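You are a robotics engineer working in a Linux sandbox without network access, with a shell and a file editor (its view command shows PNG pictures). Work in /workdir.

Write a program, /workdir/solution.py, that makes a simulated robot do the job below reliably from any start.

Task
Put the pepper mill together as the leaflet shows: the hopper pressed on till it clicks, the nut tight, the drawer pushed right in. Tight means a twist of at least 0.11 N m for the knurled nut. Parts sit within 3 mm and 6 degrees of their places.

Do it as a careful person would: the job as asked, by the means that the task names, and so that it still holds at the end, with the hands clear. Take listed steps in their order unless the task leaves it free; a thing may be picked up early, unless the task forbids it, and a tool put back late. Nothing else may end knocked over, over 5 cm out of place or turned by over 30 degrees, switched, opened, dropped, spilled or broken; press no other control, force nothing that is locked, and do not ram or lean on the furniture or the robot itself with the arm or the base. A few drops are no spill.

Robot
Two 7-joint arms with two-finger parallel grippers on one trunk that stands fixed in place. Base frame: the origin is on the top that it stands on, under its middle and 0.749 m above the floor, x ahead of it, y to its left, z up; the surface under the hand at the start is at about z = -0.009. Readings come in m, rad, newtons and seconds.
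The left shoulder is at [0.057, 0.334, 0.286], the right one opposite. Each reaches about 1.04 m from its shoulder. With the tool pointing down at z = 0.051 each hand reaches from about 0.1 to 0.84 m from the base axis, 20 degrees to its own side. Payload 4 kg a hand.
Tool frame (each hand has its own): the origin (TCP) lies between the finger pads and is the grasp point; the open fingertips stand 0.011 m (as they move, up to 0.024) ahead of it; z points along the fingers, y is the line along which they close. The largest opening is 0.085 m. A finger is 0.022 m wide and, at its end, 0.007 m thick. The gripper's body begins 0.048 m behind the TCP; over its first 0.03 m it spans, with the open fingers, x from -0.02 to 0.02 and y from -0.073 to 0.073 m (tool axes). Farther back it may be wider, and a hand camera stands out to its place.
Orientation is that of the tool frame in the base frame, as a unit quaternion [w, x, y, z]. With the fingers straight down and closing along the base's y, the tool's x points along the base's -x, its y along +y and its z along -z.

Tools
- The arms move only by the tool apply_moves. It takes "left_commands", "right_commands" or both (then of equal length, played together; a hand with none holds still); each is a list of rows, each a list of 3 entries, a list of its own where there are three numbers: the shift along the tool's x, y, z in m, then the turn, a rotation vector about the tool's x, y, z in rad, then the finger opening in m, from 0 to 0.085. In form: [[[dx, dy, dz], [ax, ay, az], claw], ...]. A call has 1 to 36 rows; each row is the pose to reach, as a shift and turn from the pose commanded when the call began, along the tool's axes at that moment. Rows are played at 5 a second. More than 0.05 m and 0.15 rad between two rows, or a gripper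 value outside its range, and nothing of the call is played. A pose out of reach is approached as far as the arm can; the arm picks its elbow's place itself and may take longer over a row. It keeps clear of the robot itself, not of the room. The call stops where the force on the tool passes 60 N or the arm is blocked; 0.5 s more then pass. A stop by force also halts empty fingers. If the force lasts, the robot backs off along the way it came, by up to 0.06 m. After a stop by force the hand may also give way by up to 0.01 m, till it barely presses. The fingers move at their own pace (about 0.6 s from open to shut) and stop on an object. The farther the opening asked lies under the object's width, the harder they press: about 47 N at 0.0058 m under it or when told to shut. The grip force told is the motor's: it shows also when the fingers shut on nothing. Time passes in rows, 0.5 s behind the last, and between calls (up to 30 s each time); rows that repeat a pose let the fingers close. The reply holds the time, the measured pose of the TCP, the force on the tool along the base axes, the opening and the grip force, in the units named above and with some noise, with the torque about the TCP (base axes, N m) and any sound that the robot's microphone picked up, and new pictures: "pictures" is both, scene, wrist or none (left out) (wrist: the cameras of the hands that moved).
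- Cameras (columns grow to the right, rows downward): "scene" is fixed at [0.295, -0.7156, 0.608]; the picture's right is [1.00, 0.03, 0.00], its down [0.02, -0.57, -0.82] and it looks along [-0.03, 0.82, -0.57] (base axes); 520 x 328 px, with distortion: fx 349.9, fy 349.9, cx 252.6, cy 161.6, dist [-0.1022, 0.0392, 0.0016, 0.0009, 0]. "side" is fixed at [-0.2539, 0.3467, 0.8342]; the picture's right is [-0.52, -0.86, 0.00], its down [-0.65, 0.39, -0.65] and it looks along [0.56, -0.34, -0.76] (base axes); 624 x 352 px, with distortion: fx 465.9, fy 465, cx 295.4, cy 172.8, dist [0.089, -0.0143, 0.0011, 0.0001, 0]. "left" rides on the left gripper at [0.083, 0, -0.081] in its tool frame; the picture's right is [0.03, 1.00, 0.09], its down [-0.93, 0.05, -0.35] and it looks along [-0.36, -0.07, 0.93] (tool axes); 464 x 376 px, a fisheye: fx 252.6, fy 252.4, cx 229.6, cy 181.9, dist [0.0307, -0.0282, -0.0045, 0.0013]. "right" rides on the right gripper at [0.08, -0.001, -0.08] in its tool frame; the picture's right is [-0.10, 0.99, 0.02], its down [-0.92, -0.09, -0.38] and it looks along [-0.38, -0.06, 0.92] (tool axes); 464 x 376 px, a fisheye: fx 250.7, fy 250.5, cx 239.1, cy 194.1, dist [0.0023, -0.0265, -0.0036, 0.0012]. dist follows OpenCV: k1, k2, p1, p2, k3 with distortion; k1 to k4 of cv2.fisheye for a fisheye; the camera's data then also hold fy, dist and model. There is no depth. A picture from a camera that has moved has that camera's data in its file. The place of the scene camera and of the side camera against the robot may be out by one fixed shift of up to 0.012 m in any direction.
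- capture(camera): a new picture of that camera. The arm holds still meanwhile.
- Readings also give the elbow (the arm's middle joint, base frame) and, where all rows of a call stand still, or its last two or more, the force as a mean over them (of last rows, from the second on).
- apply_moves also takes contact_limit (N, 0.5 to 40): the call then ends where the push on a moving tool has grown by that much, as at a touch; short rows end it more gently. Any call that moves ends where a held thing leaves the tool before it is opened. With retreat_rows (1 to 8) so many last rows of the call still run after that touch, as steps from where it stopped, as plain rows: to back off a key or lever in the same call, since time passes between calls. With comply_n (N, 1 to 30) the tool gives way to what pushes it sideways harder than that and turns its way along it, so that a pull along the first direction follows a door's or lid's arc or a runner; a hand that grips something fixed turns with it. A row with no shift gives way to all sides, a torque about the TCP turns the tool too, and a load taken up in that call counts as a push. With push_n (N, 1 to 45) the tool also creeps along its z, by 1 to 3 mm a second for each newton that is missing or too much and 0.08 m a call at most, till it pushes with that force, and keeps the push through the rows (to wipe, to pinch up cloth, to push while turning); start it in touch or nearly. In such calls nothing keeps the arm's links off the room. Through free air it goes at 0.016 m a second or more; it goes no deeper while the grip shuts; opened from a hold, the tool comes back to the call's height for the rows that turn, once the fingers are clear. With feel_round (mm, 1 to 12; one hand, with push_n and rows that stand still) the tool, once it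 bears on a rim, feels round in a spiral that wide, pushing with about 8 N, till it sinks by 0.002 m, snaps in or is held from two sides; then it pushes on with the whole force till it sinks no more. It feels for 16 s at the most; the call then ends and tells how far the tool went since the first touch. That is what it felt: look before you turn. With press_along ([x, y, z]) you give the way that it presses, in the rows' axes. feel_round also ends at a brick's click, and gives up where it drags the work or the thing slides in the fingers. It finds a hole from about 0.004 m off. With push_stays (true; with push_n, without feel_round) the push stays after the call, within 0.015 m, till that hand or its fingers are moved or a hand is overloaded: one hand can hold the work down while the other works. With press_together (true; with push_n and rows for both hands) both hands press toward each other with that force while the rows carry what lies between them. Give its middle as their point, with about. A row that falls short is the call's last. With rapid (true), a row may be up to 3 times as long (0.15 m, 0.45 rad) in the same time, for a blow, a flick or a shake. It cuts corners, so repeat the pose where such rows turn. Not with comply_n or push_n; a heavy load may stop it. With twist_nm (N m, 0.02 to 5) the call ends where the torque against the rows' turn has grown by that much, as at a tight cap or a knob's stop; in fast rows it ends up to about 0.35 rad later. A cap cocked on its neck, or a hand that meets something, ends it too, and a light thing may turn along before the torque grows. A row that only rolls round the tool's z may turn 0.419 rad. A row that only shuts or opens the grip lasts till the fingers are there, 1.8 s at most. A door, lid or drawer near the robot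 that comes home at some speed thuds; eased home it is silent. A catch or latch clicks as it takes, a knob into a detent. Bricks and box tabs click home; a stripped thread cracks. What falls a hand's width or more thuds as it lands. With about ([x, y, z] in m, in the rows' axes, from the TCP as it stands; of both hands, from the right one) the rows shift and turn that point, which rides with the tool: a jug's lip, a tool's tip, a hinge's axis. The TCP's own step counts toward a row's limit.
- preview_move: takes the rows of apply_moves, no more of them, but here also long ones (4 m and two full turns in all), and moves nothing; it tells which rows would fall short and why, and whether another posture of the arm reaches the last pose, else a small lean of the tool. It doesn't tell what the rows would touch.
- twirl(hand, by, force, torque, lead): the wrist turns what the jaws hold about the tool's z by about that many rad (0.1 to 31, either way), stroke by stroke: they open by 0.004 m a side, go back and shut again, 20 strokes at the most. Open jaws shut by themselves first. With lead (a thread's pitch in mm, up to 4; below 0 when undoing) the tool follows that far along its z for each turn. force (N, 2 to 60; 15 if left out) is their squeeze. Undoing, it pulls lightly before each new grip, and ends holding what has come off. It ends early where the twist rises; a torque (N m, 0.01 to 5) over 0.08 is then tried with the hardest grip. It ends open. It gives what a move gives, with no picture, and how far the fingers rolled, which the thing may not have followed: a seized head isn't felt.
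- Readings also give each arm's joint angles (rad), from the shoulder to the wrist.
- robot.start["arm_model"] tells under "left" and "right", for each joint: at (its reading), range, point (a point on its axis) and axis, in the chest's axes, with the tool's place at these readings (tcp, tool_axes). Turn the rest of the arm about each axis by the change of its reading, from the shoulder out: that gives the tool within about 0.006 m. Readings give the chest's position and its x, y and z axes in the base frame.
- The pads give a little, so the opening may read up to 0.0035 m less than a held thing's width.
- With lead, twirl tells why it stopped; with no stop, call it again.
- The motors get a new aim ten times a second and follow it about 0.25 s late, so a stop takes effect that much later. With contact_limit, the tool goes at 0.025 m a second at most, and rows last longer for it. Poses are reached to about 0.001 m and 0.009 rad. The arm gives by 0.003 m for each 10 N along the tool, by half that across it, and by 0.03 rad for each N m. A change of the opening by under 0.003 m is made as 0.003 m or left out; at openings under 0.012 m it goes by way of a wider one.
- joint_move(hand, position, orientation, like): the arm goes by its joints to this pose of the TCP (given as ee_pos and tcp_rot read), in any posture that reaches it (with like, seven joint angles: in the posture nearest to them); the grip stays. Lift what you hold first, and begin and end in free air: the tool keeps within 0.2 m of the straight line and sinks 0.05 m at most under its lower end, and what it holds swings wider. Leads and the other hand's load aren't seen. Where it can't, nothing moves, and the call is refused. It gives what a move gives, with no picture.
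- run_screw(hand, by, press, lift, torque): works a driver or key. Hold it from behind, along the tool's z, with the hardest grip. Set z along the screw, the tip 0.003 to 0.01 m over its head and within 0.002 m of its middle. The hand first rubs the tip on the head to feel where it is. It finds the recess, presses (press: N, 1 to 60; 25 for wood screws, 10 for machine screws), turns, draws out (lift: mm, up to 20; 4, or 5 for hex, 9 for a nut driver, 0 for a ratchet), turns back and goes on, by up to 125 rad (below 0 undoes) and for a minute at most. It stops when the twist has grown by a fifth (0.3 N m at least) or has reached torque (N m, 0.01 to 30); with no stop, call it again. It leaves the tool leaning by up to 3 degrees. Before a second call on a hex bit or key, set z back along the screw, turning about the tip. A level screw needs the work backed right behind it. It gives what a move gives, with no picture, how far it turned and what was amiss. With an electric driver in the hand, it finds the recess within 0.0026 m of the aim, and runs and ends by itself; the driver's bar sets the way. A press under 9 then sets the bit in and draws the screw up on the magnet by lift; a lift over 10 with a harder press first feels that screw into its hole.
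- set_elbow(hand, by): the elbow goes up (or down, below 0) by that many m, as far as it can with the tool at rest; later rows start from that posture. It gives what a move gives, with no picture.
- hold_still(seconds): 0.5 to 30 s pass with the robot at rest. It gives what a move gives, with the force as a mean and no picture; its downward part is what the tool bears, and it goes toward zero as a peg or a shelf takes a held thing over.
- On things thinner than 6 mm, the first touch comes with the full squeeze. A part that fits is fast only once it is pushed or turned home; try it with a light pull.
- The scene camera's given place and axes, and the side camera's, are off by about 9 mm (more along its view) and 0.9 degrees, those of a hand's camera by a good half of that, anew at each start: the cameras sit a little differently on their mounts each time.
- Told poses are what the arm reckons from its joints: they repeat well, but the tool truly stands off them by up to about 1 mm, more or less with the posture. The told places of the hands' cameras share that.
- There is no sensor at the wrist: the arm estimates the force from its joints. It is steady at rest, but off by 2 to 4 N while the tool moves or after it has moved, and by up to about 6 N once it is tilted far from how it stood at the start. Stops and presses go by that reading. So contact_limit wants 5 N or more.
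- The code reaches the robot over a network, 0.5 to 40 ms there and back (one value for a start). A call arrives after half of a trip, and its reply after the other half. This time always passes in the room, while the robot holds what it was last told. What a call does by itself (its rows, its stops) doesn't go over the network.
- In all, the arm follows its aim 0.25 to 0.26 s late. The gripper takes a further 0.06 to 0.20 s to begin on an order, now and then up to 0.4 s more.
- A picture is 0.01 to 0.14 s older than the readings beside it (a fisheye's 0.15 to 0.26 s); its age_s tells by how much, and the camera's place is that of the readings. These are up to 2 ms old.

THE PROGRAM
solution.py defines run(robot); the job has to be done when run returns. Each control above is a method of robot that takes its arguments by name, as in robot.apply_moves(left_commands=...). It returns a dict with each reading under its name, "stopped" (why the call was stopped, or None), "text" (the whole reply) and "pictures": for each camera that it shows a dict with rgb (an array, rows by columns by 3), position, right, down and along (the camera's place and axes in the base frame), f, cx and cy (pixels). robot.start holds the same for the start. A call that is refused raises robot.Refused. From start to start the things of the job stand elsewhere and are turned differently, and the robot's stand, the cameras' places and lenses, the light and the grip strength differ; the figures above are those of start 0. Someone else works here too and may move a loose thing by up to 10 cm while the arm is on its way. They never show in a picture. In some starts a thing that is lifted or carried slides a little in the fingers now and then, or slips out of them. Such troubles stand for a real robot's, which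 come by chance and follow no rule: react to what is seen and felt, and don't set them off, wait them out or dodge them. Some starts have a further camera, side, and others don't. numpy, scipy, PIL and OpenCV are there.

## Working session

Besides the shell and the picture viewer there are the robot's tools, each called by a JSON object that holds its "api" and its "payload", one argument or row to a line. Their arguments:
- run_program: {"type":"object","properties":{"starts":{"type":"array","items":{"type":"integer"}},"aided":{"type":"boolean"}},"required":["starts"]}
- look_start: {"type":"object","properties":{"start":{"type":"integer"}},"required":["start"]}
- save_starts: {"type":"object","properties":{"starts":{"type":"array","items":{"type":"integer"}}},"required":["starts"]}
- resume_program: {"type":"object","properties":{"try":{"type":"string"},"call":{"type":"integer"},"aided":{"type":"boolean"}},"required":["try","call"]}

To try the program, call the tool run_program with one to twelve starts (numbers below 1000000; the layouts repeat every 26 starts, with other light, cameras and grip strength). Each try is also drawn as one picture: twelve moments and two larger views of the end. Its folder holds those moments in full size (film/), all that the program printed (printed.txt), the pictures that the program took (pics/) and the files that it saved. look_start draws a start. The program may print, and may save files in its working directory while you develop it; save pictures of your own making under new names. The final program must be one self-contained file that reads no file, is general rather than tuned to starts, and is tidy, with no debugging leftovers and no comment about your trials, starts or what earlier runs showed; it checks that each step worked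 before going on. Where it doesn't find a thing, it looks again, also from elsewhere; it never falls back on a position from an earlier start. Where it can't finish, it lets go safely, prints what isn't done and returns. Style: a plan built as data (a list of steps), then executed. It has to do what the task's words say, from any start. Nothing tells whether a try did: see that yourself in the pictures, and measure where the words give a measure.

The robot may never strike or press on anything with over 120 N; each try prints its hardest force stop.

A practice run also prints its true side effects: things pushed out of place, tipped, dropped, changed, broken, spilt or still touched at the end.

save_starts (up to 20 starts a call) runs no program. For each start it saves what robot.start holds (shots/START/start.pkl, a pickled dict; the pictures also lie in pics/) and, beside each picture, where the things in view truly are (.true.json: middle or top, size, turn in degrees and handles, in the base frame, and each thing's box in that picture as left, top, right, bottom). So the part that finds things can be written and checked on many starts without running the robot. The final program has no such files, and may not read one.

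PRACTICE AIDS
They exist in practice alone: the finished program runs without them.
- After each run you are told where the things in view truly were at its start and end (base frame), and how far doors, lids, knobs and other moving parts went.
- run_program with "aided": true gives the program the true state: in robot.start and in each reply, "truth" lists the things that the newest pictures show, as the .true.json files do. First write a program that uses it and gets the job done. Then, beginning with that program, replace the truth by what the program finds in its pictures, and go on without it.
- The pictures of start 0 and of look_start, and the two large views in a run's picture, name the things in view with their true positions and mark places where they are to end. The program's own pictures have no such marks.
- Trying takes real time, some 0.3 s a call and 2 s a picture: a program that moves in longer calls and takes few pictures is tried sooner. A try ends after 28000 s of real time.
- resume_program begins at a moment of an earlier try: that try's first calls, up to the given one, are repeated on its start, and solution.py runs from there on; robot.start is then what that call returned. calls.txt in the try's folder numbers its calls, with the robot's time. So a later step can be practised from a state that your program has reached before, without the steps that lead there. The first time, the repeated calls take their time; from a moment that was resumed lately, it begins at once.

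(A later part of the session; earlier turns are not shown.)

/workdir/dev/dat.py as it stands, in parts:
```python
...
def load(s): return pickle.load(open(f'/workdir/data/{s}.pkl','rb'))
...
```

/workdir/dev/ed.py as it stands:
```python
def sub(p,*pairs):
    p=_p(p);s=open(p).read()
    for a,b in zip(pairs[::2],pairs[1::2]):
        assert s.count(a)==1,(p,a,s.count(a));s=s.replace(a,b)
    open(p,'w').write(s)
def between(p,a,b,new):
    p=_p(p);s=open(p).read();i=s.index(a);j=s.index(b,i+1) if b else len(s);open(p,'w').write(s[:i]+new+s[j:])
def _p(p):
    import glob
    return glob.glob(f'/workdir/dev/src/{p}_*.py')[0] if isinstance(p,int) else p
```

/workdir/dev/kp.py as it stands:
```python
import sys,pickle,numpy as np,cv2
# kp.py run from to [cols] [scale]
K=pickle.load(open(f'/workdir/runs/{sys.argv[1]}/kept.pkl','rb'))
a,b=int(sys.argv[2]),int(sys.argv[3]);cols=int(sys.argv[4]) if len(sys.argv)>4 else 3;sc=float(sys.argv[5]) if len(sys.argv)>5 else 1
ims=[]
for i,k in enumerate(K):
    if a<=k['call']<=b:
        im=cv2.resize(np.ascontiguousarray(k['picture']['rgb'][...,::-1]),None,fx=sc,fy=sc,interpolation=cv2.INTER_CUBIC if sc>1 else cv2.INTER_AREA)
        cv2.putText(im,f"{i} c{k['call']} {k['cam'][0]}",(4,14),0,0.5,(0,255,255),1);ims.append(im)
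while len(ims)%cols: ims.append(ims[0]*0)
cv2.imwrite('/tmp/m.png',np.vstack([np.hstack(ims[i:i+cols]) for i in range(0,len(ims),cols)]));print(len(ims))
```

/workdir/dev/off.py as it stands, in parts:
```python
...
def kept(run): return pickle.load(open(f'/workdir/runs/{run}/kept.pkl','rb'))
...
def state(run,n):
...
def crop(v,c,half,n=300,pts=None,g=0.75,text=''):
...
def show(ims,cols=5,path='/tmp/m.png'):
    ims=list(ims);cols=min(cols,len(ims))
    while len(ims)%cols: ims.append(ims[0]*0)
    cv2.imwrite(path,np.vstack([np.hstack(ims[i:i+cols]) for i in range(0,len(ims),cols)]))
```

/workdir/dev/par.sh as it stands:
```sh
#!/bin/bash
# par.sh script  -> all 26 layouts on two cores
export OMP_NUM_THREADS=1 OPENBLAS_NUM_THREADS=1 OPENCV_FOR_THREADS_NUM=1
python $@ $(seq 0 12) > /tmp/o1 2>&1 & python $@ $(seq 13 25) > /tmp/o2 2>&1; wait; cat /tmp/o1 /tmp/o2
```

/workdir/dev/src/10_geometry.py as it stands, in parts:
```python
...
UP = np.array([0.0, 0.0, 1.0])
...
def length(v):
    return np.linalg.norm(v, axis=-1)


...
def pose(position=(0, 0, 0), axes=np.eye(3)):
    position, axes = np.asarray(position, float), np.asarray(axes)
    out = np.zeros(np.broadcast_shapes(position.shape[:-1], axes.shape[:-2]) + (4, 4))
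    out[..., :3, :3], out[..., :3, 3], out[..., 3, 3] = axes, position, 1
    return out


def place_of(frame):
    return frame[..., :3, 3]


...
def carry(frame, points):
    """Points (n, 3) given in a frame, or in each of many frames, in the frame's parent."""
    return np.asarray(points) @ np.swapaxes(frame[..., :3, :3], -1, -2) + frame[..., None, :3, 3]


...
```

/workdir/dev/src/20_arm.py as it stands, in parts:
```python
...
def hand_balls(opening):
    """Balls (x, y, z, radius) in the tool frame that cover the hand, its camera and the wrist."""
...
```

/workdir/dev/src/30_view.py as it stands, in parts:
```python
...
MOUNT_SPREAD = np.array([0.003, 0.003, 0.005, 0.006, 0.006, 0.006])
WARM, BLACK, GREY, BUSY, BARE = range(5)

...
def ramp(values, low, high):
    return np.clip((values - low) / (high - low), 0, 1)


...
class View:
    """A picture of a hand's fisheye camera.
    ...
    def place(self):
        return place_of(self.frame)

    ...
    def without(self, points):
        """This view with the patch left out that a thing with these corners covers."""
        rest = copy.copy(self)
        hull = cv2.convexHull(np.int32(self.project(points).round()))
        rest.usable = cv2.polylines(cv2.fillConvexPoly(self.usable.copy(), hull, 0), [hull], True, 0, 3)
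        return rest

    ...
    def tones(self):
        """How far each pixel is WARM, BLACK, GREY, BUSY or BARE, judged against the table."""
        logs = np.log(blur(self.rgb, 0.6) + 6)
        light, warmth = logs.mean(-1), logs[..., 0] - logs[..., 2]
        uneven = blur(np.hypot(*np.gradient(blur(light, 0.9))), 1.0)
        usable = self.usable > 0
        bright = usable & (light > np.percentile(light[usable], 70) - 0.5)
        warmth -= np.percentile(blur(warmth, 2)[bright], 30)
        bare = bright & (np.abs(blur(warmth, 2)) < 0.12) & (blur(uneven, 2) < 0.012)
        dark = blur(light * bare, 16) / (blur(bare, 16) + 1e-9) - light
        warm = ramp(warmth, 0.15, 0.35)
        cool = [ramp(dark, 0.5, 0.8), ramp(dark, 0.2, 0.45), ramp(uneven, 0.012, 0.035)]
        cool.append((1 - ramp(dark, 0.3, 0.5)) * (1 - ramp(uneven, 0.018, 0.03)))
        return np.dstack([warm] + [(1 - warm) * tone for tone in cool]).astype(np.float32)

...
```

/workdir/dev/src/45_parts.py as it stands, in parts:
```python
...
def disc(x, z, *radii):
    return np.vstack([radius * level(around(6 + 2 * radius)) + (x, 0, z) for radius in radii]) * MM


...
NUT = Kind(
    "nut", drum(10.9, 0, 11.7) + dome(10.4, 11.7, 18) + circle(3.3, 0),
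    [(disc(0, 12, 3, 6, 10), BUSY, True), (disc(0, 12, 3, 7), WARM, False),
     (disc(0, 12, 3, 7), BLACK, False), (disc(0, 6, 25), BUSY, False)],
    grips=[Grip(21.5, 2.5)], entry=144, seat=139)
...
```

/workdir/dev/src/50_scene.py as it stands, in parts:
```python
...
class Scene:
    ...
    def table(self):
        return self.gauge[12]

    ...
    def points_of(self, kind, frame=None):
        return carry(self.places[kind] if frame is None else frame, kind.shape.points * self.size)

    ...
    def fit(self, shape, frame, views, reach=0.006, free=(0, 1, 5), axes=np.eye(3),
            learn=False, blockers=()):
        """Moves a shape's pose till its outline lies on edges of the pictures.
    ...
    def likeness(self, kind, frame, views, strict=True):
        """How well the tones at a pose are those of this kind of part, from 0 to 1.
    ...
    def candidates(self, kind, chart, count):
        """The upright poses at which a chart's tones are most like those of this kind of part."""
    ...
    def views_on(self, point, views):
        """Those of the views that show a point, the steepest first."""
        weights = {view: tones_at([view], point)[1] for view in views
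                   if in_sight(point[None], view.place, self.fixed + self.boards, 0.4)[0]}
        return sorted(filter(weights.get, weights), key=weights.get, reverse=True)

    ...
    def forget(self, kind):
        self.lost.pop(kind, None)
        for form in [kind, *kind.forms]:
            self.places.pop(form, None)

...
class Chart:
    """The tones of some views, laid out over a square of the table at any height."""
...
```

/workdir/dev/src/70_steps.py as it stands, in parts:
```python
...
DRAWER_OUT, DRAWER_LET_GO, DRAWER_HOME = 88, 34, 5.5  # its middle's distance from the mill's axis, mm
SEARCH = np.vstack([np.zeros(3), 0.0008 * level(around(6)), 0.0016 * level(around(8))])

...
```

```bash
cd /workdir && cat > /tmp/a.py <<'E'
exec(open('/workdir/dev/off.py').read())
K=kept('030_start1')
for i,k in enumerate(K):
    if 60<k['call']<155 or 576<k['call']<660: print(i,k['call'],k['cam'],place_of(k['tool']),k['truth'].get('knurled nut',{}).get('centre'),{n:place_of(f) for n,f in k['places'].items() if 'nut' in n})
E
python /tmp/a.py; python dev/kp.py 030_start1 80 153 4 0.8
```

```text
11 62 right [ 0.5  -0.05  0.37] [0.159, 0.209, 0.004] {}
12 65 right [ 0.3  -0.08  0.37] [0.159, 0.209, 0.004] {}
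13 68 right [ 0.18 -0.05  0.37] [0.159, 0.209, 0.004] {}
14 76 left [0.24 0.5  0.36] [0.159, 0.209, 0.004] {}
15 80 left [0.24 0.5  0.36] [0.159, 0.209, 0.004] {}
16 88 right [ 0.28 -0.62  0.36] [0.159, 0.209, 0.004] {}
17 93 right [ 0.28 -0.62  0.36] [0.159, 0.209, 0.004] {}
18 96 right [ 0.36 -0.38  0.36] [0.159, 0.209, 0.004] {}
19 100 right [ 0.36 -0.38  0.37] [0.159, 0.209, 0.004] {}
20 106 right [ 0.06 -0.44  0.35] [0.159, 0.209, 0.004] {}
21 115 right [-0.   -0.28  0.4 ] [0.159, 0.209, 0.004] {}
22 120 right [ 0.54 -0.23  0.35] [0.159, 0.209, 0.004] {}
23 124 right [ 0.6  -0.3   0.37] [0.159, 0.209, 0.004] {}
24 133 left [ 0.04 -0.1   0.37] [0.159, 0.209, 0.004] {}
25 138 left [ 0.04 -0.1   0.37] [0.159, 0.209, 0.004] {}
26 141 left [ 0.12 -0.04  0.12] [0.159, 0.209, 0.004] {}
27 145 left [ 0.12 -0.04  0.17] [0.159, 0.209, 0.004] {}
28 149 left [ 0.12 -0.04  0.08] [0.159, 0.209, 0.004] {}
29 153 left [ 0.16 -0.04  0.16] [0.159, 0.209, 0.004] {}
86 580 left [ 0.11 -0.05  0.12] [0.159, 0.209, 0.004] {'nut#2': array([ 0.11, -0.05, -0.  ])}
87 585 left [ 0.11 -0.05  0.12] [0.159, 0.209, 0.004] {'nut#2': array([ 0.11, -0.05, -0.  ])}
88 589 left [ 0.32 -0.02  0.37] [0.159, 0.209, 0.004] {'nut#2': array([ 0.11, -0.05, -0.  ])}
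89 594 left [ 0.32 -0.02  0.37] [0.159, 0.209, 0.004] {'nut#2': array([ 0.11, -0.05, -0.  ])}
90 611 left [ 0.11 -0.05  0.12] [0.159, 0.209, 0.004] {'nut#2': array([ 0.11, -0.05, -0.  ])}
91 616 left [ 0.11 -0.05  0.12] [0.159, 0.209, 0.004] {'nut#2': array([ 0.11, -0.05, -0.  ])}
92 620 left [ 0.32 -0.02  0.37] [0.159, 0.209, 0.004] {'nut#2': array([ 0.11, -0.05, -0.  ])}
93 625 left [ 0.32 -0.02  0.36] [0.159, 0.209, 0.004] {'nut#2': array([ 0.11, -0.05, -0.  ])}
94 628 left [0.2  0.14 0.37] [0.159, 0.209, 0.004] {'nut#2': array([ 0.11, -0.05, -0.  ])}
95 632 left [0.2  0.14 0.36] [0.159, 0.209, 0.004] {'nut#2': array([ 0.11, -0.05, -0.  ])}
96 637 left [ 0.16 -0.03  0.16] [0.159, 0.209, 0.004] {'nut#2': array([ 0.11, -0.05, -0.  ])}
97 640 left [ 0.12 -0.03  0.08] [0.159, 0.209, 0.004] {'nut#2': array([ 0.11, -0.05, -0.  ])}
98 645 left [ 0.12 -0.04  0.17] [0.159, 0.209, 0.004] {'nut#2': array([ 0.11, -0.05, -0.  ])}
99 648 left [ 0.12 -0.03  0.12] [0.159, 0.209, 0.004] {'nut#2': array([ 0.11, -0.05, -0.  ])}
100 651 left [ 0.11 -0.05  0.12] [0.159, 0.209, 0.004] {'nut#2': array([ 0.12, -0.04, -0.01])}
101 656 left [ 0.12 -0.05  0.12] [0.159, 0.209, 0.004] {'nut#2': array([ 0.12, -0.04, -0.01])}
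102 659 left [ 0.11 -0.04  0.07] [0.159, 0.209, 0.004] {'nut#2': array([ 0.12, -0.04, -0.01])}
16
```

View /tmp/m.png

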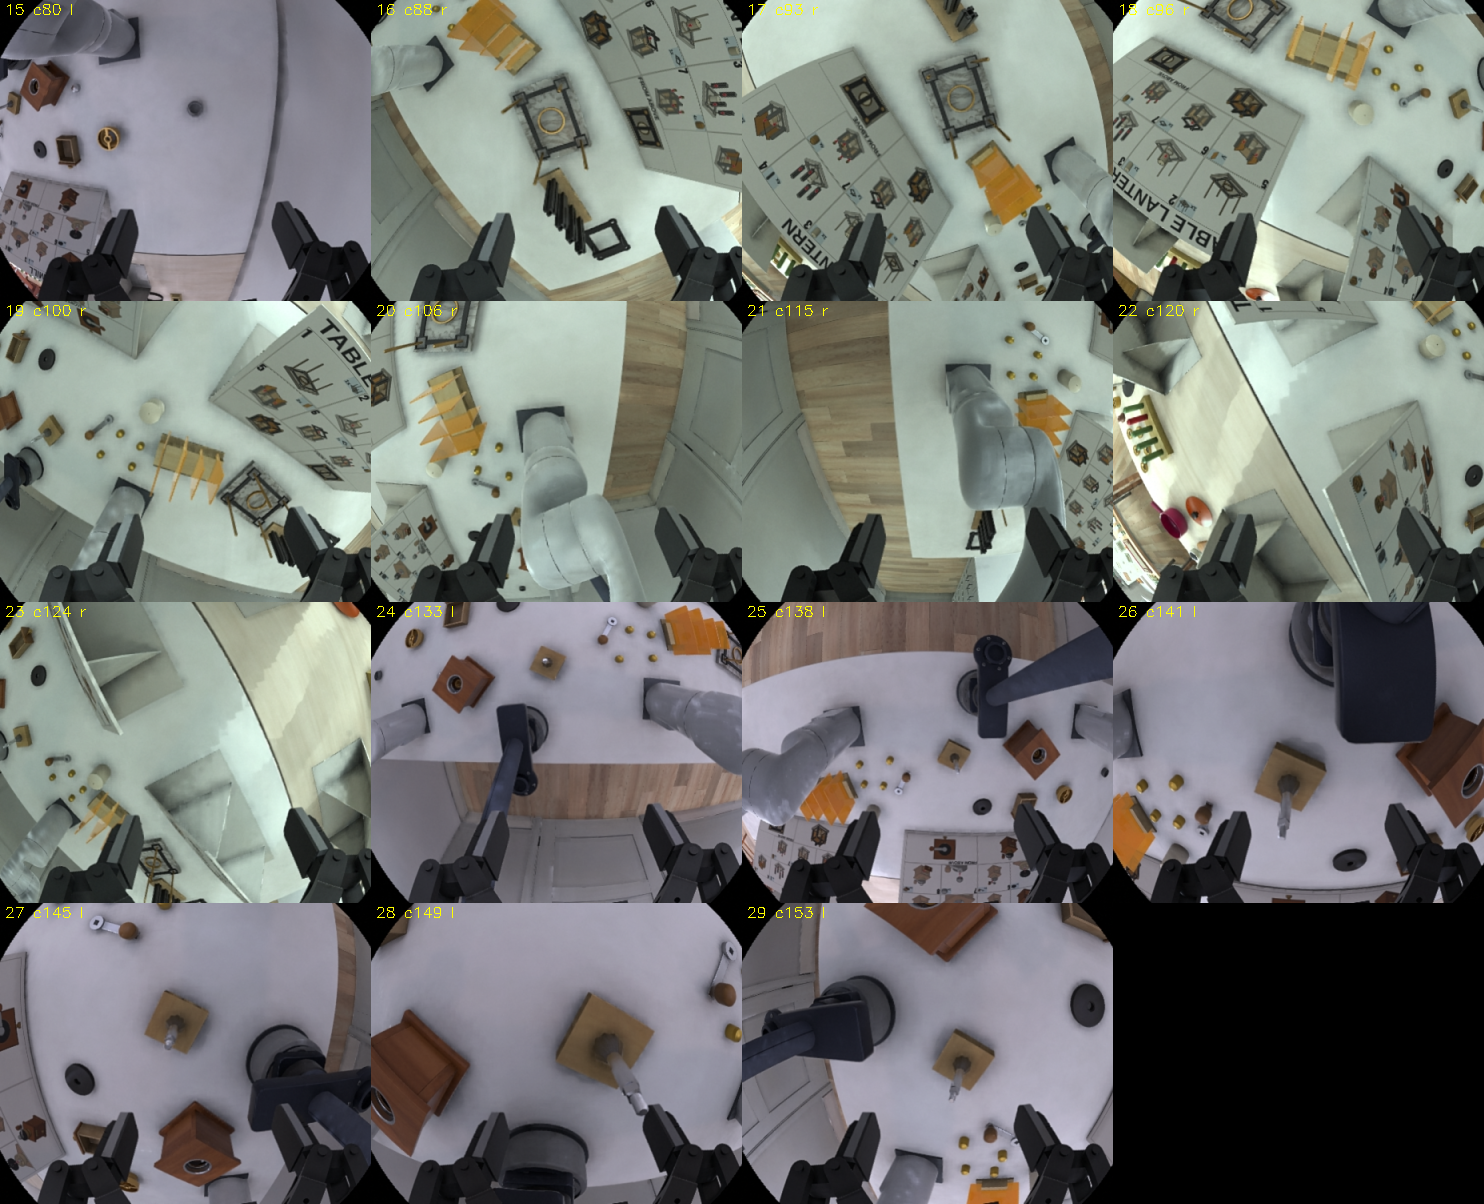

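```bash
cd /workdir && cat > /tmp/a.py <<'E'
exec(open('/workdir/dev/off.py').read())
D=pickle.load(open('/workdir/data/1.pkl','rb'))
print(D.keys());print([(p['cam'],p['tag'],round(p['position'][2],2)) for p in D['pics']]);print(list(D['truth']))
import collections
C=collections.Counter()
for s in range(26):
    D=pickle.load(open(f'/workdir/data/{s}.pkl','rb'))
    for n,t in D['truth'].items():
        if max(t['size'])<0.045: C[(n.rstrip('0123456789 '),tuple(np.round(np.array(t['size'])*200)*5))]+=1
for k,v in sorted(C.items()): print(k,v,end='; ')
E
python /tmp/a.py; ls runs | tr '\n' ' '
```

```text
dict_keys(['pics', 'truth'])
[('scene', 'survey', 0.67), ('side', 'survey', 0.77), ('left', 'survey', 0.46), ('left', 'survey', 0.46), ('left', 'survey', 0.47), ('left', 'survey', 0.46), ('left', 'survey', 0.46), ('left', 'survey', 0.46), ('left', 'survey', 0.45), ('left', 'grinder spindle', 0.23), ('left', 'grinder spindle', 0.23), ('left', 'grinder spindle', 0.23), ('left', 'burr ring', 0.15), ('left', 'burr ring', 0.15), ('left', 'burr ring', 0.15), ('left', 'crank', 0.16), ('left', 'crank', 0.16), ('left', 'crank', 0.16), ('right', 'survey', 0.46), ('right', 'survey', 0.46), ('right', 'survey', 0.47), ('right', 'survey', 0.46), ('right', 'survey', 0.46), ('right', 'survey', 0.46), ('right', 'survey', 0.46), ('right', 'pepper mill case', 0.21), ('right', 'pepper mill case', 0.21), ('right', 'pepper mill case', 0.21), ('right', 'pepper mill case', 0.25), ('right', 'brass hopper', 0.17), ('right', 'brass hopper', 0.17), ('right', 'brass hopper', 0.17), ('right', 'hopper lid', 0.14), ('right', 'hopper lid', 0.14), ('right', 'hopper lid', 0.14), ('right', 'knurled nut', 0.17), ('right', 'knurled nut', 0.13), ('right', 'knurled nut', 0.19), ('right', 'pepper drawer', 0.17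), ('right', 'pepper drawer', 0.17), ('right', 'pepper drawer', 0.17)]
['pepper mill case', 'grinder spindle', 'burr ring', 'hopper lid', 'crank', 'pepper drawer', 'brass hopper', 'knurled nut', 'pepper mill leaflet', 'spindle block', 'brass finial[ 0.16 -0.22  0.  ]', 'brass finial[ 0.23 -0.25  0.  ]', 'brass finial[ 0.16 -0.3   0.  ]', 'brass finial[ 0.22 -0.3   0.  ]', 'pillar candle', 'wide pane[ 0.23 -0.36  0.05]', 'wide pane[ 0.24 -0.4   0.05]', 'narrow pane[ 0.25 -0.44  0.05]', 'narrow pane[ 0.25 -0.47  0.05]', 'pane rack[ 0.24 -0.42  0.01]']
('brass finial[ 0.15 -0.29  0.01]', (20.0, 20.0, 20.0)) 1; ('brass finial[ 0.16 -0.22  0.  ]', (20.0, 20.0, 20.0)) 1; ('brass finial[ 0.16 -0.23  0.01]', (20.0, 20.0, 20.0)) 1; ('brass finial[ 0.16 -0.28  0.  ]', (15.0, 15.0, 20.0)) 1; ('brass finial[ 0.16 -0.3   0.  ]', (20.0, 20.0, 20.0)) 1; ('brass finial[ 0.16 -0.51  0.01]', (15.0, 15.0, 20.0)) 1; ('brass finial[ 0.17 -0.04  0.01]', (20.0, 20.0, 20.0)) 1; ('brass finial[ 0.17 -0.14  0.01]', (20.0, 20.0, 20.0)) 1; ('brass finial[ 0.17 -0.4   0.  ]', (15.0, 15.0, 20.0)) 1; ('brass finial[ 0.17 -0.42  0.  ]', (15.0, 15.0, 20.0)) 1; ('brass finial[ 0.18 -0.19  0.01]', (20.0, 20.0, 20.0)) 1; ('brass finial[ 0.18 -0.24  0.  ]', (15.0, 15.0, 20.0)) 1; ('brass finial[ 0.18 -0.28  0.01]', (20.0, 20.0, 20.0)) 1; ('brass finial[ 0.18 -0.33  0.  ]', (20.0, 20.0, 20.0)) 1; ('brass finial[ 0.19 -0.2   0.01]', (20.0, 20.0, 20.0)) 1; ('brass finial[ 0.19 -0.36  0.  ]', (15.0, 15.0, 20.0)) 1; ('brass finial[ 0.19 -0.39  0.01]', (15.0, 15.0, 20.0)) 1; ('brass finial[ 0.19 -0.4   0.  ]', (20.0, 20.0, 20.0)) 1; ('brass finial[ 0.19 -0.41  0.  ]', (15.0, 15.0, 20.0)) 1; ('brass finial[ 0.19 -0.43  0.01]', (20.0, 20.0, 20.0)) 1; ('brass finial[ 0.2  -0.16  0.01]', (20.0, 20.0, 20.0)) 1; ('brass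 finial[ 0.2  -0.22  0.01]', (20.0, 20.0, 20.0)) 1; ('brass finial[ 0.2  -0.35  0.  ]', (15.0, 15.0, 20.0)) 1; ('brass finial[ 0.2  -0.36  0.  ]', (15.0, 15.0, 20.0)) 1; ('brass finial[ 0.2  -0.37  0.  ]', (15.0, 15.0, 20.0)) 1; ('brass finial[ 0.2  -0.44  0.01]', (20.0, 20.0, 20.0)) 1; ('brass finial[ 0.21 -0.3   0.  ]', (15.0, 15.0, 20.0)) 1; ('brass finial[ 0.21 -0.33  0.  ]', (15.0, 15.0, 20.0)) 1; ('brass finial[ 0.21 -0.44  0.  ]', (15.0, 15.0, 20.0)) 1; ('brass finial[ 0.21 -0.52  0.  ]', (15.0, 15.0, 20.0)) 1; ('brass finial[ 0.21 -0.52  0.01]', (20.0, 20.0, 20.0)) 1; ('brass finial[ 0.22 -0.11  0.01]', (20.0, 20.0, 20.0)) 1; ('brass finial[ 0.22 -0.14  0.01]', (20.0, 20.0, 20.0)) 1; ('brass finial[ 0.22 -0.3   0.  ]', (20.0, 20.0, 20.0)) 1; ('brass finial[ 0.22 -0.38  0.  ]', (15.0, 15.0, 20.0)) 1; ('brass finial[ 0.22 -0.4   0.  ]', (15.0, 15.0, 20.0)) 1; ('brass finial[ 0.22 -0.41  0.  ]', (15.0, 15.0, 20.0)) 1; ('brass finial[ 0.22 -0.5   0.  ]', (15.0, 15.0, 20.0)) 1; ('brass finial[ 0.22 -0.52  0.01]', (20.0, 20.0, 20.0)) 1; ('brass finial[ 0.23 -0.07  0.01]', (20.0, 20.0, 20.0)) 1; ('brass finial[ 0.23 -0.17  0.  ]', (20.0, 20.0, 20.0)) 1; ('brass finial[ 0.23 -0.25  0.  ]', (20.0, 20.0, 20.0)) 1; ('brass finial[ 0.23 -0.28  0.01]', (20.0, 20.0, 20.0)) 1; ('brass finial[ 0.23 -0.38  0.  ]', (20.0, 20.0, 20.0)) 1; ('brass finial[ 0.23 -0.41  0.  ]', (15.0, 15.0, 20.0)) 1; ('brass finial[ 0.23 -0.47  0.  ]', (15.0, 15.0, 20.0)) 1; ('brass finial[ 0.23 -0.47  0.  ]', (20.0, 20.0, 20.0)) 1; ('brass finial[ 0.24 -0.18  0.01]', (20.0, 20.0, 20.0)) 1; ('brass finial[ 0.24 -0.19  0.01]', (20.0, 20.0, 20.0)) 1; ('brass finial[ 0.24 -0.21  0.01]', (20.0, 20.0, 20.0)) 1; ('brass finial[ 0.24 -0.23  0.01]', (20.0, 20.0, 20.0)) 1; ('brass finial[ 0.24 -0.36  0.  ]', (15.0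, 15.0, 20.0)) 1; ('brass finial[ 0.24 -0.42  0.01]', (15.0, 15.0, 20.0)) 1; ('brass finial[ 0.24 -0.5   0.01]', (15.0, 15.0, 20.0)) 1; ('brass finial[ 0.25 -0.33  0.  ]', (15.0, 15.0, 20.0)) 1; ('brass finial[ 0.25 -0.38  0.  ]', (15.0, 15.0, 20.0)) 1; ('brass finial[ 0.25 -0.4   0.  ]', (15.0, 15.0, 20.0)) 1; ('brass finial[ 0.25 -0.42  0.01]', (20.0, 20.0, 20.0)) 1; ('brass finial[ 0.26 -0.12  0.  ]', (20.0, 20.0, 20.0)) 1; ('brass finial[ 0.26 -0.27  0.01]', (20.0, 20.0, 20.0)) 1; ('brass finial[ 0.26 -0.38  0.  ]', (15.0, 15.0, 20.0)) 1; ('brass finial[ 0.26 -0.39  0.  ]', (15.0, 15.0, 20.0)) 1; ('brass finial[ 0.26 -0.46  0.01]', (20.0, 20.0, 20.0)) 1; ('brass finial[ 0.26 -0.53  0.01]', (20.0, 20.0, 20.0)) 1; ('brass finial[ 0.27 -0.22  0.01]', (20.0, 20.0, 20.0)) 1; ('brass finial[ 0.27 -0.39  0.  ]', (15.0, 15.0, 20.0)) 1; ('brass finial[ 0.28 -0.12  0.01]', (20.0, 20.0, 20.0)) 1; ('brass finial[ 0.28 -0.28  0.  ]', (15.0, 15.0, 20.0)) 1; ('brass finial[ 0.28 -0.39  0.  ]', (20.0, 20.0, 20.0)) 1; ('brass finial[ 0.28 -0.46  0.  ]', (15.0, 15.0, 20.0)) 1; ('brass finial[ 0.28 -0.47  0.  ]', (15.0, 15.0, 20.0)) 1; ('brass finial[ 0.29 -0.35  0.  ]', (15.0, 15.0, 20.0)) 1; ('brass finial[ 0.29 -0.41  0.  ]', (20.0, 20.0, 20.0)) 1; ('brass finial[ 0.29 -0.48  0.  ]', (15.0, 15.0, 20.0)) 1; ('brass finial[ 0.29 -0.5   0.01]', (20.0, 20.0, 20.0)) 1; ('brass finial[ 0.3  -0.32  0.  ]', (20.0, 20.0, 20.0)) 1; ('brass finial[ 0.31 -0.39  0.  ]', (15.0, 15.0, 20.0)) 1; ('brass finial[ 0.31 -0.46  0.  ]', (20.0, 20.0, 20.0)) 1; ('brass finial[ 0.32 -0.19  0.  ]', (20.0, 20.0, 20.0)) 1; ('brass finial[ 0.33 -0.12  0.  ]', (20.0, 20.0, 20.0)) 1; ('brass finial[ 0.61 -0.05  0.  ]', (15.0, 15.0, 20.0)) 1; ('brass finial[ 0.65 -0.08  0.  ]', (15.0, 15.0, 20.0)) 1; ('brass finial[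 0.65 -0.17  0.  ]', (20.0, 20.0, 20.0)) 1; ('brass finial[ 0.67 -0.12  0.  ]', (15.0, 15.0, 20.0)) 1; ('brass finial[ 0.67 -0.14  0.  ]', (20.0, 20.0, 20.0)) 1; ('brass finial[ 0.68 -0.04  0.  ]', (15.0, 15.0, 20.0)) 1; ('brass finial[ 0.69 -0.08  0.  ]', (15.0, 15.0, 20.0)) 1; ('brass finial[ 0.7  -0.05  0.  ]', (15.0, 15.0, 20.0)) 1; ('brass finial[ 0.7  -0.09  0.  ]', (15.0, 15.0, 20.0)) 1; ('brass finial[ 0.72 -0.08  0.  ]', (20.0, 20.0, 20.0)) 1; ('brass finial[ 0.72 -0.1   0.  ]', (15.0, 15.0, 20.0)) 1; ('brass finial[ 0.73 -0.12  0.  ]', (20.0, 20.0, 20.0)) 1; ('brass finial[ 0.73 -0.19  0.  ]', (20.0, 20.0, 20.0)) 1; ('brass finial[ 0.75 -0.03  0.  ]', (15.0, 15.0, 20.0)) 1; ('brass finial[ 0.75 -0.04  0.  ]', (15.0, 15.0, 20.0)) 1; ('brass finial[ 0.75 -0.1   0.  ]', (15.0, 15.0, 20.0)) 1; ('brass finial[ 0.75 -0.15  0.  ]', (20.0, 20.0, 20.0)) 1; ('brass finial[ 0.75 -0.17  0.  ]', (20.0, 20.0, 20.0)) 1; ('brass finial[ 0.76 -0.11  0.  ]', (15.0, 15.0, 20.0)) 1; ('brass finial[ 0.8  -0.18  0.  ]', (20.0, 20.0, 20.0)) 1; ('brass finial[0.15 0.11 0.01]', (20.0, 20.0, 20.0)) 1; ('brass finial[0.15 0.16 0.01]', (20.0, 20.0, 20.0)) 1; ('brass finial[0.24 0.07 0.01]', (20.0, 20.0, 20.0)) 1; ('brass finial[0.24 0.16 0.01]', (20.0, 20.0, 20.0)) 1; ('burr ring', (30.0, 30.0, 20.0)) 11; ('burr ring', (35.0, 35.0, 20.0)) 15; ('knurled nut', (20.0, 20.0, 15.0)) 15; ('knurled nut', (20.0, 20.0, 20.0)) 10; ('knurled nut', (25.0, 25.0, 20.0)) 1; 002_start1 004_start0 005_start0 006_start9 007_start9 008_start9 009_start9 010_start9 011_start9 012_start9 013_start9 014_start9 015_start9 016_start9 017_start9 018_start0 018_start14 019_start0 019_start14 020_start1 020_start10 020_start11 020_start12 020_start2 020_start3 020_start4 020_start5 020_start6 020_start7 020_start8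 020_start9 021_start13 021_start15 021_start16 021_start17 021_start18 021_start19 021_start20 021_start21 021_start22 021_start23 021_start24 021_start25 022_start10 022_start9 023_start9 024_start0 024_start1 024_start2 024_start3 024_start4 024_start5 024_start6 024_start7 025_start0 026_start0 027_start11 027_start13 027_start16 027_start22 027_start24 027_start8 028_start10 028_start12 028_start15 028_start18 028_start19 028_start20 029_start1 029_start15 029_start4 029_start6 030_start1 
```

```bash
cd /workdir && cat > dev/t11.py <<'E'
exec(open('/workdir/dev/off.py').read())
def toolof(p):
    r=p['reply'];c=p['cam'];return pose(r[c+'_ee_pos'],Rotation.from_quat(np.roll(r[c+'_tcp_rot'],-1)).as_matrix())
def dview(A,p):
    sc=A.scene;b=hand_balls(p['reply'][p['cam']+'_width']);b=b[b[:,2]>-0.09]
    cols=[(*e.shoulder[:2],z,0.048) for e in A.rig.arms for z in np.arange(0.04,0.3,0.04)]
    return View(p,sc.gauge[:6] if p['cam']=='left' else sc.gauge[6:12],np.vstack([np.c_[carry(toolof(p),b[:,:3]),b[:,3]+0.001],cols]))
def load(s):
    D=pickle.load(open(f'/workdir/data/{s}.pkl','rb'));A,sc=state(f'/workdir/data/s{s}.pkl',2);T=dict(D['truth'])
    return D,A,sc
E
cat > /tmp/a.py <<'E'
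exec(open('/workdir/dev/t11.py').read())
ims=[]
for s in range(26):
    D,A,sc=load(s);P=[p for p in D['pics'] if p['tag']=='knurled nut']
    if not P: continue
    t=[t for p in P for t in p['reply']['truth'] if t['name']=='knurled nut']
    if not t: continue
    c=t[-1]['centre'];V=[dview(A,p) for p in P];f=pose((c[0],c[1],sc.table))
    F,sup=sc.fit(NUT.shape,f,V)
    print(s,round(sup,2),round(sc.likeness(NUT,F,V),2),(F-f)[:2,3]*1000,end=' | ')
    ims+=[crop(v,c,0.03,140,g=1,text=str(s)) for v in V[:2]]
show(ims,10)
E
python /tmp/a.py
```

```text
0 0.23 0.64 [0.49 0.76] | 1 0.35 0.72 [0.39 1.27] | 2 0.14 0.56 [-0.62  1.2 ] | 3 0.3 0.85 [ 0.62 -0.73] | 4 0.45 0.68 [-0.09 -0.3 ] | 5 0.28 0.59 [0.4  3.58] | 6 0.32 0.61 [-0.19 -0.68] | 7 0.27 0.68 [-0.71 -0.05] | 8 0.28 0.73 [-0.59  0.68] | 9 0.35 0.72 [-0.84 -0.1 ] | 10 0.43 0.79 [ 0.03 -1.04] | 11 0.31 0.76 [ 0.59 -0.47] | 12 0.34 0.76 [-0.17 -0.44] | 13 0.17 0.39 [-2.08  3.16] | 15 0.28 0.77 [-1.1 -0.3] | 16 0.25 0.57 [-1.03 -0.02] | 17 0.15 0.71 [-0.88  4.04] | 18 0.33 0.63 [ 0.01 -0.42] | 19 0.27 0.69 [ 0.32 -0.18] | 20 0.35 0.63 [0.58 0.94] | 21 0.23 0.71 [ 0.72 -0.84] | 22 0.4 0.78 [-0.62  0.42] | 23 0.24 0.12 [-0.02 -0.15] | 24 0.3 0.71 [-0.61 -0.12] | 25 0.36 0.65 [0.09 0.4 ] | 
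```

View /tmp/m.png

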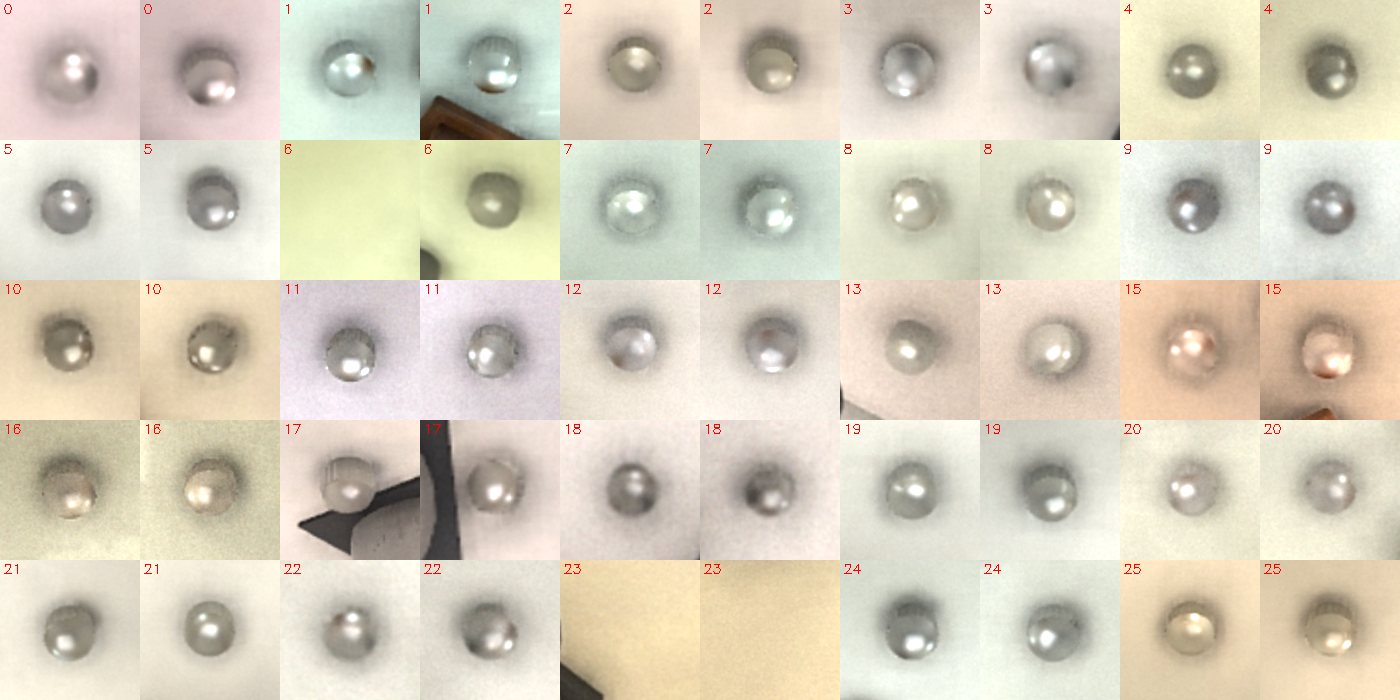

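```bash
cd /workdir && cat > /tmp/a.py <<'E'
exec(open('/workdir/dev/t11.py').read())
out=[]
for s in map(int,sys.argv[1:]):
    D,A,sc=load(s);sc.forget(NUT)
    for tag in {p['tag'] for p in D['pics']}-{'survey'}:
        P=[p for p in D['pics'] if p['tag']==tag][:3];V=[dview(A,p) for p in P]
        nuts=[t['centre'] for p in D['pics'] for t in p['reply']['truth'] if t['name']=='knurled nut']+[D['truth'].get('knurled nut',{'centre':[9,9,9]})['centre']]
        for k in sc.places: V=[v.without(sc.points_of(k)) for v in V]
        mid=np.mean([v.place for v in V],0);mid[2]=sc.table
        ch=Chart(V,mid,0.16)
        for g in sc.candidates(NUT,ch,3):
            vs=sc.views_on(place_of(g)+0.01*UP,V)
            if len(vs)<3: continue
            F,sup=sc.fit(NUT.shape,g,vs);like=sc.likeness(NUT,F,vs);each=[sc.likeness(NUT,F,[v]) for v in vs]
            true=length((np.array(nuts)-place_of(F))[:,:2]).min()<0.012
            if true or like>0.2: out.append((s,true,like,sup,min(each),[crop(v,place_of(F)+0.008*UP,0.04,110,g=1,text=f'{s} {like:.2f} {sup:.2f}') for v in vs[:2]]))
pickle.dump(out,open(f'/tmp/f{sys.argv[1]}.pkl','wb'))
E
dev/par.sh /tmp/a.py; cat > /tmp/b.py <<'E'
exec(open('/workdir/dev/t11.py').read())
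O=sum((pickle.load(open(f'/tmp/f{i}.pkl','rb')) for i in (0,13)),[])
print('true',sorted((round(o[2],2),round(o[3],2),round(o[4],2)) for o in O if o[1]))
F=sorted([o for o in O if not o[1]],key=lambda o:-o[2])
print('false',[(o[0],round(o[2],2),round(o[3],2),round(o[4],2)) for o in F[:30]])
show(sum((o[5] for o in F[:24]),[]),12)
E
python /tmp/b.py
```

```text
true [(0.41, 0.11, 0.0), (0.53, 0.32, 0.5), (0.56, 0.22, 0.52), (0.56, 0.23, 0.48), (0.59, 0.23, 0.56), (0.59, 0.37, 0.57), (0.6, 0.27, 0.56), (0.6, 0.33, 0.5), (0.62, 0.33, 0.54), (0.62, 0.38, 0.47), (0.63, 0.33, 0.44), (0.63, 0.35, 0.59), (0.64, 0.13, 0.54), (0.64, 0.24, 0.53), (0.64, 0.42, 0.52), (0.65, 0.11, 0.61), (0.65, 0.36, 0.62), (0.66, 0.36, 0.54), (0.67, 0.33, 0.64), (0.68, 0.32, 0.55), (0.68, 0.4, 0.58), (0.68, 0.45, 0.66), (0.69, 0.27, 0.65), (0.7, 0.11, 0.5), (0.7, 0.12, 0.35), (0.7, 0.2, 0.54), (0.7, 0.59, 0.49), (0.71, 0.14, 0.67), (0.71, 0.24, 0.56), (0.71, 0.3, 0.71), (0.72, 0.35, 0.65), (0.72, 0.52, 0.7), (0.73, 0.27, 0.67), (0.73, 0.28, 0.68), (0.74, 0.35, 0.58), (0.76, 0.32, 0.67), (0.76, 0.34, 0.7), (0.77, 0.28, 0.72), (0.77, 0.36, 0.68), (0.77, 0.38, 0.67), (0.78, 0.4, 0.72), (0.79, 0.43, 0.74), (0.8, 0.39, 0.65), (0.8, 0.46, 0.56), (0.85, 0.3, 0.8), (0.86, 0.31, 0.75), (0.87, 0.36, 0.62)]
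false [(9, 0.94, 0.18, 0.91), (20, 0.86, 0.23, 0.72), (24, 0.83, 0.14, 0.78), (14, 0.83, 0.2, 0.74), (20, 0.82, 0.17, 0.77), (8, 0.79, 0.12, 0.71), (24, 0.78, 0.16, 0.51), (6, 0.76, 0.12, 0.5), (16, 0.75, 0.18, 0.51), (13, 0.74, 0.09, 0.73), (9, 0.73, 0.08, 0.49), (25, 0.71, 0.1, 0.36), (15, 0.71, 0.08, 0.67), (0, 0.7, 0.1, 0.65), (19, 0.7, 0.06, 0.65), (8, 0.69, 0.11, 0.61), (14, 0.69, 0.07, 0.69), (3, 0.69, 0.07, 0.67), (15, 0.67, 0.12, 0.61), (23, 0.67, 0.14, 0.57), (2, 0.66, 0.07, 0.55), (16, 0.66, 0.12, 0.5), (13, 0.66, 0.17, 0.56), (17, 0.66, 0.08, 0.64), (7, 0.65, 0.08, 0.52), (5, 0.65, 0.1, 0.63), (17, 0.65, 0.17, 0.46), (12, 0.65, 0.1, 0.52), (8, 0.64, 0.07, 0.26), (22, 0.63, 0.11, 0.58)]
```

View /tmp/m.png

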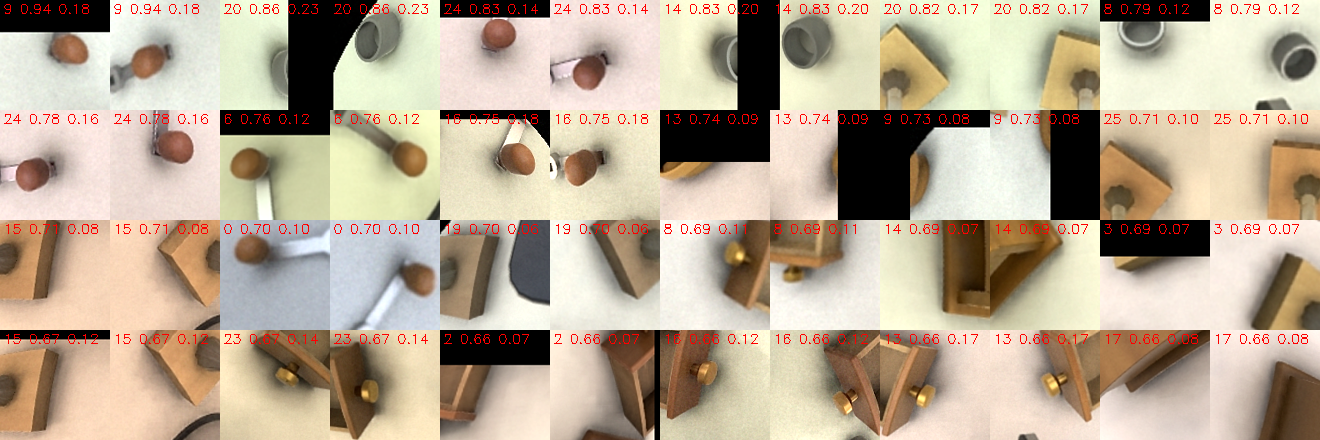

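```bash
cd /workdir && cat > /tmp/e.py <<'E'
exec(open('/workdir/dev/ed.py').read())
sub(30,'WARM, BLACK, GREY, BUSY, BARE = range(5)','WARM, BLACK, GREY, BUSY, BARE, GLINTING = range(6)',
'"""How far each pixel is WARM, BLACK, GREY, BUSY or BARE, judged against the table."""','"""How far each pixel has each of the tones, judged against the table."""',
'''        return np.dstack([warm]''','''        spot = cv2.getStructuringElement(cv2.MORPH_ELLIPSE, (2 * round(0.006 * self.focal[0] / self.place[2]) + 1,) * 2)
        glint = cv2.morphologyEx(light, cv2.MORPH_TOPHAT, spot) * (1 - warm) * (1 - cool[1])
        cool.append(ramp(cv2.dilate(glint, spot), 0.07, 0.17))
        return np.dstack([warm]''')
sub(45,'''(disc(0, 12, 3, 7), BLACK, False), (disc(0, 6, 25), BUSY, False)],''','''(disc(0, 12, 3, 7), BLACK, False), (disc(0, 6, 25), BUSY, False),
     (disc(0, 12, 2), GLINTING, True)],''')
sub(70,'''SEARCH = ''','''NUT_TIGHT = 133.5  # the tight nut's foot over the mill's, mm
SEARCH = ''')
E
python /tmp/e.py; sed -i 's/for k in sc.places: V=.*/V=[v.without(sc.points_of(CASE)) for v in V] if CASE in sc.places else V/' /tmp/a.py; dev/par.sh /tmp/a.py; python /tmp/b.py; dev/par.sh dev/t9.py | cut -d' ' -f1,9-
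```

```text
true [(0.27, 0.16, 0.19), (0.3, 0.06, 0.0), (0.53, 0.32, 0.5), (0.54, 0.15, 0.42), (0.56, 0.22, 0.52), (0.56, 0.23, 0.48), (0.59, 0.23, 0.56), (0.59, 0.37, 0.57), (0.6, 0.27, 0.56), (0.6, 0.33, 0.5), (0.62, 0.33, 0.54), (0.62, 0.38, 0.47), (0.63, 0.33, 0.44), (0.63, 0.35, 0.59), (0.64, 0.13, 0.54), (0.64, 0.24, 0.53), (0.64, 0.42, 0.52), (0.65, 0.11, 0.61), (0.65, 0.36, 0.62), (0.66, 0.36, 0.54), (0.67, 0.33, 0.64), (0.68, 0.32, 0.55), (0.68, 0.4, 0.58), (0.68, 0.45, 0.66), (0.69, 0.27, 0.65), (0.7, 0.11, 0.5), (0.7, 0.2, 0.54), (0.7, 0.59, 0.0), (0.71, 0.14, 0.67), (0.71, 0.24, 0.56), (0.71, 0.3, 0.71), (0.72, 0.35, 0.65), (0.72, 0.52, 0.7), (0.73, 0.27, 0.67), (0.73, 0.28, 0.68), (0.74, 0.35, 0.58), (0.76, 0.32, 0.67), (0.76, 0.34, 0.7), (0.77, 0.28, 0.72), (0.77, 0.36, 0.68), (0.77, 0.38, 0.67), (0.78, 0.4, 0.72), (0.79, 0.43, 0.74), (0.8, 0.39, 0.65), (0.8, 0.46, 0.56), (0.85, 0.3, 0.8), (0.86, 0.31, 0.75), (0.87, 0.36, 0.62)]
false [(15, 0.66, 0.13, 0.0), (12, 0.65, 0.1, 0.52), (22, 0.61, 0.11, 0.55), (17, 0.59, 0.14, 0.31), (20, 0.58, 0.07, 0.52), (9, 0.57, 0.07, 0.0), (22, 0.5, 0.12, 0.0), (14, 0.47, 0.09, 0.26), (12, 0.46, 0.14, 0.34), (16, 0.44, 0.16, 0.07), (5, 0.43, 0.11, 0.0), (9, 0.42, 0.13, 0.28), (16, 0.4, 0.08, 0.19), (22, 0.39, 0.07, 0.0), (12, 0.37, 0.13, 0.0), (16, 0.37, 0.1, 0.33), (25, 0.37, 0.07, 0.16), (16, 0.37, 0.07, 0.29), (10, 0.35, 0.12, 0.2), (13, 0.34, 0.13, 0.28), (7, 0.34, 0.08, 0.0), (18, 0.34, 0.09, 0.0), (1, 0.33, 0.08, 0.03), (16, 0.33, 0.11, 0.25), (7, 0.32, 0.1, 0.22), (19, 0.32, 0.07, 0.0), (10, 0.31, 0.12, 0.25), (18, 0.3, 0.07, 0.0), (12, 0.29, 0.08, 0.09), (4, 0.29, 0.13, 0.0)]
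0 4/04/04 21
1 26/04/04 MISS crank 23
2 52/03/03 23
3 35/09/05 MISS lid 21
4 53/05/04 MISS burr ring 22
5 37/06/02 21
6 07/03/02 MISS nut 22
7 33/04/03 22
8 52/04/04 23
9 46/14/06 22
10 51/11/08 22
11 52/09/05 23
12 48 23
13 46/06/05 22
14 11/08/03 MISS nut 21
15 26/07/06 23
16 39/13/06 22
17 32/05/04 21
18 43/1/03 21
19 44/06/03 22
20 45/05/05 22
21 54/08/03 MISS case 21
22 51/06/04 22
23 41/05/02 22
24 49/04/03 22
25 35/02 23
```

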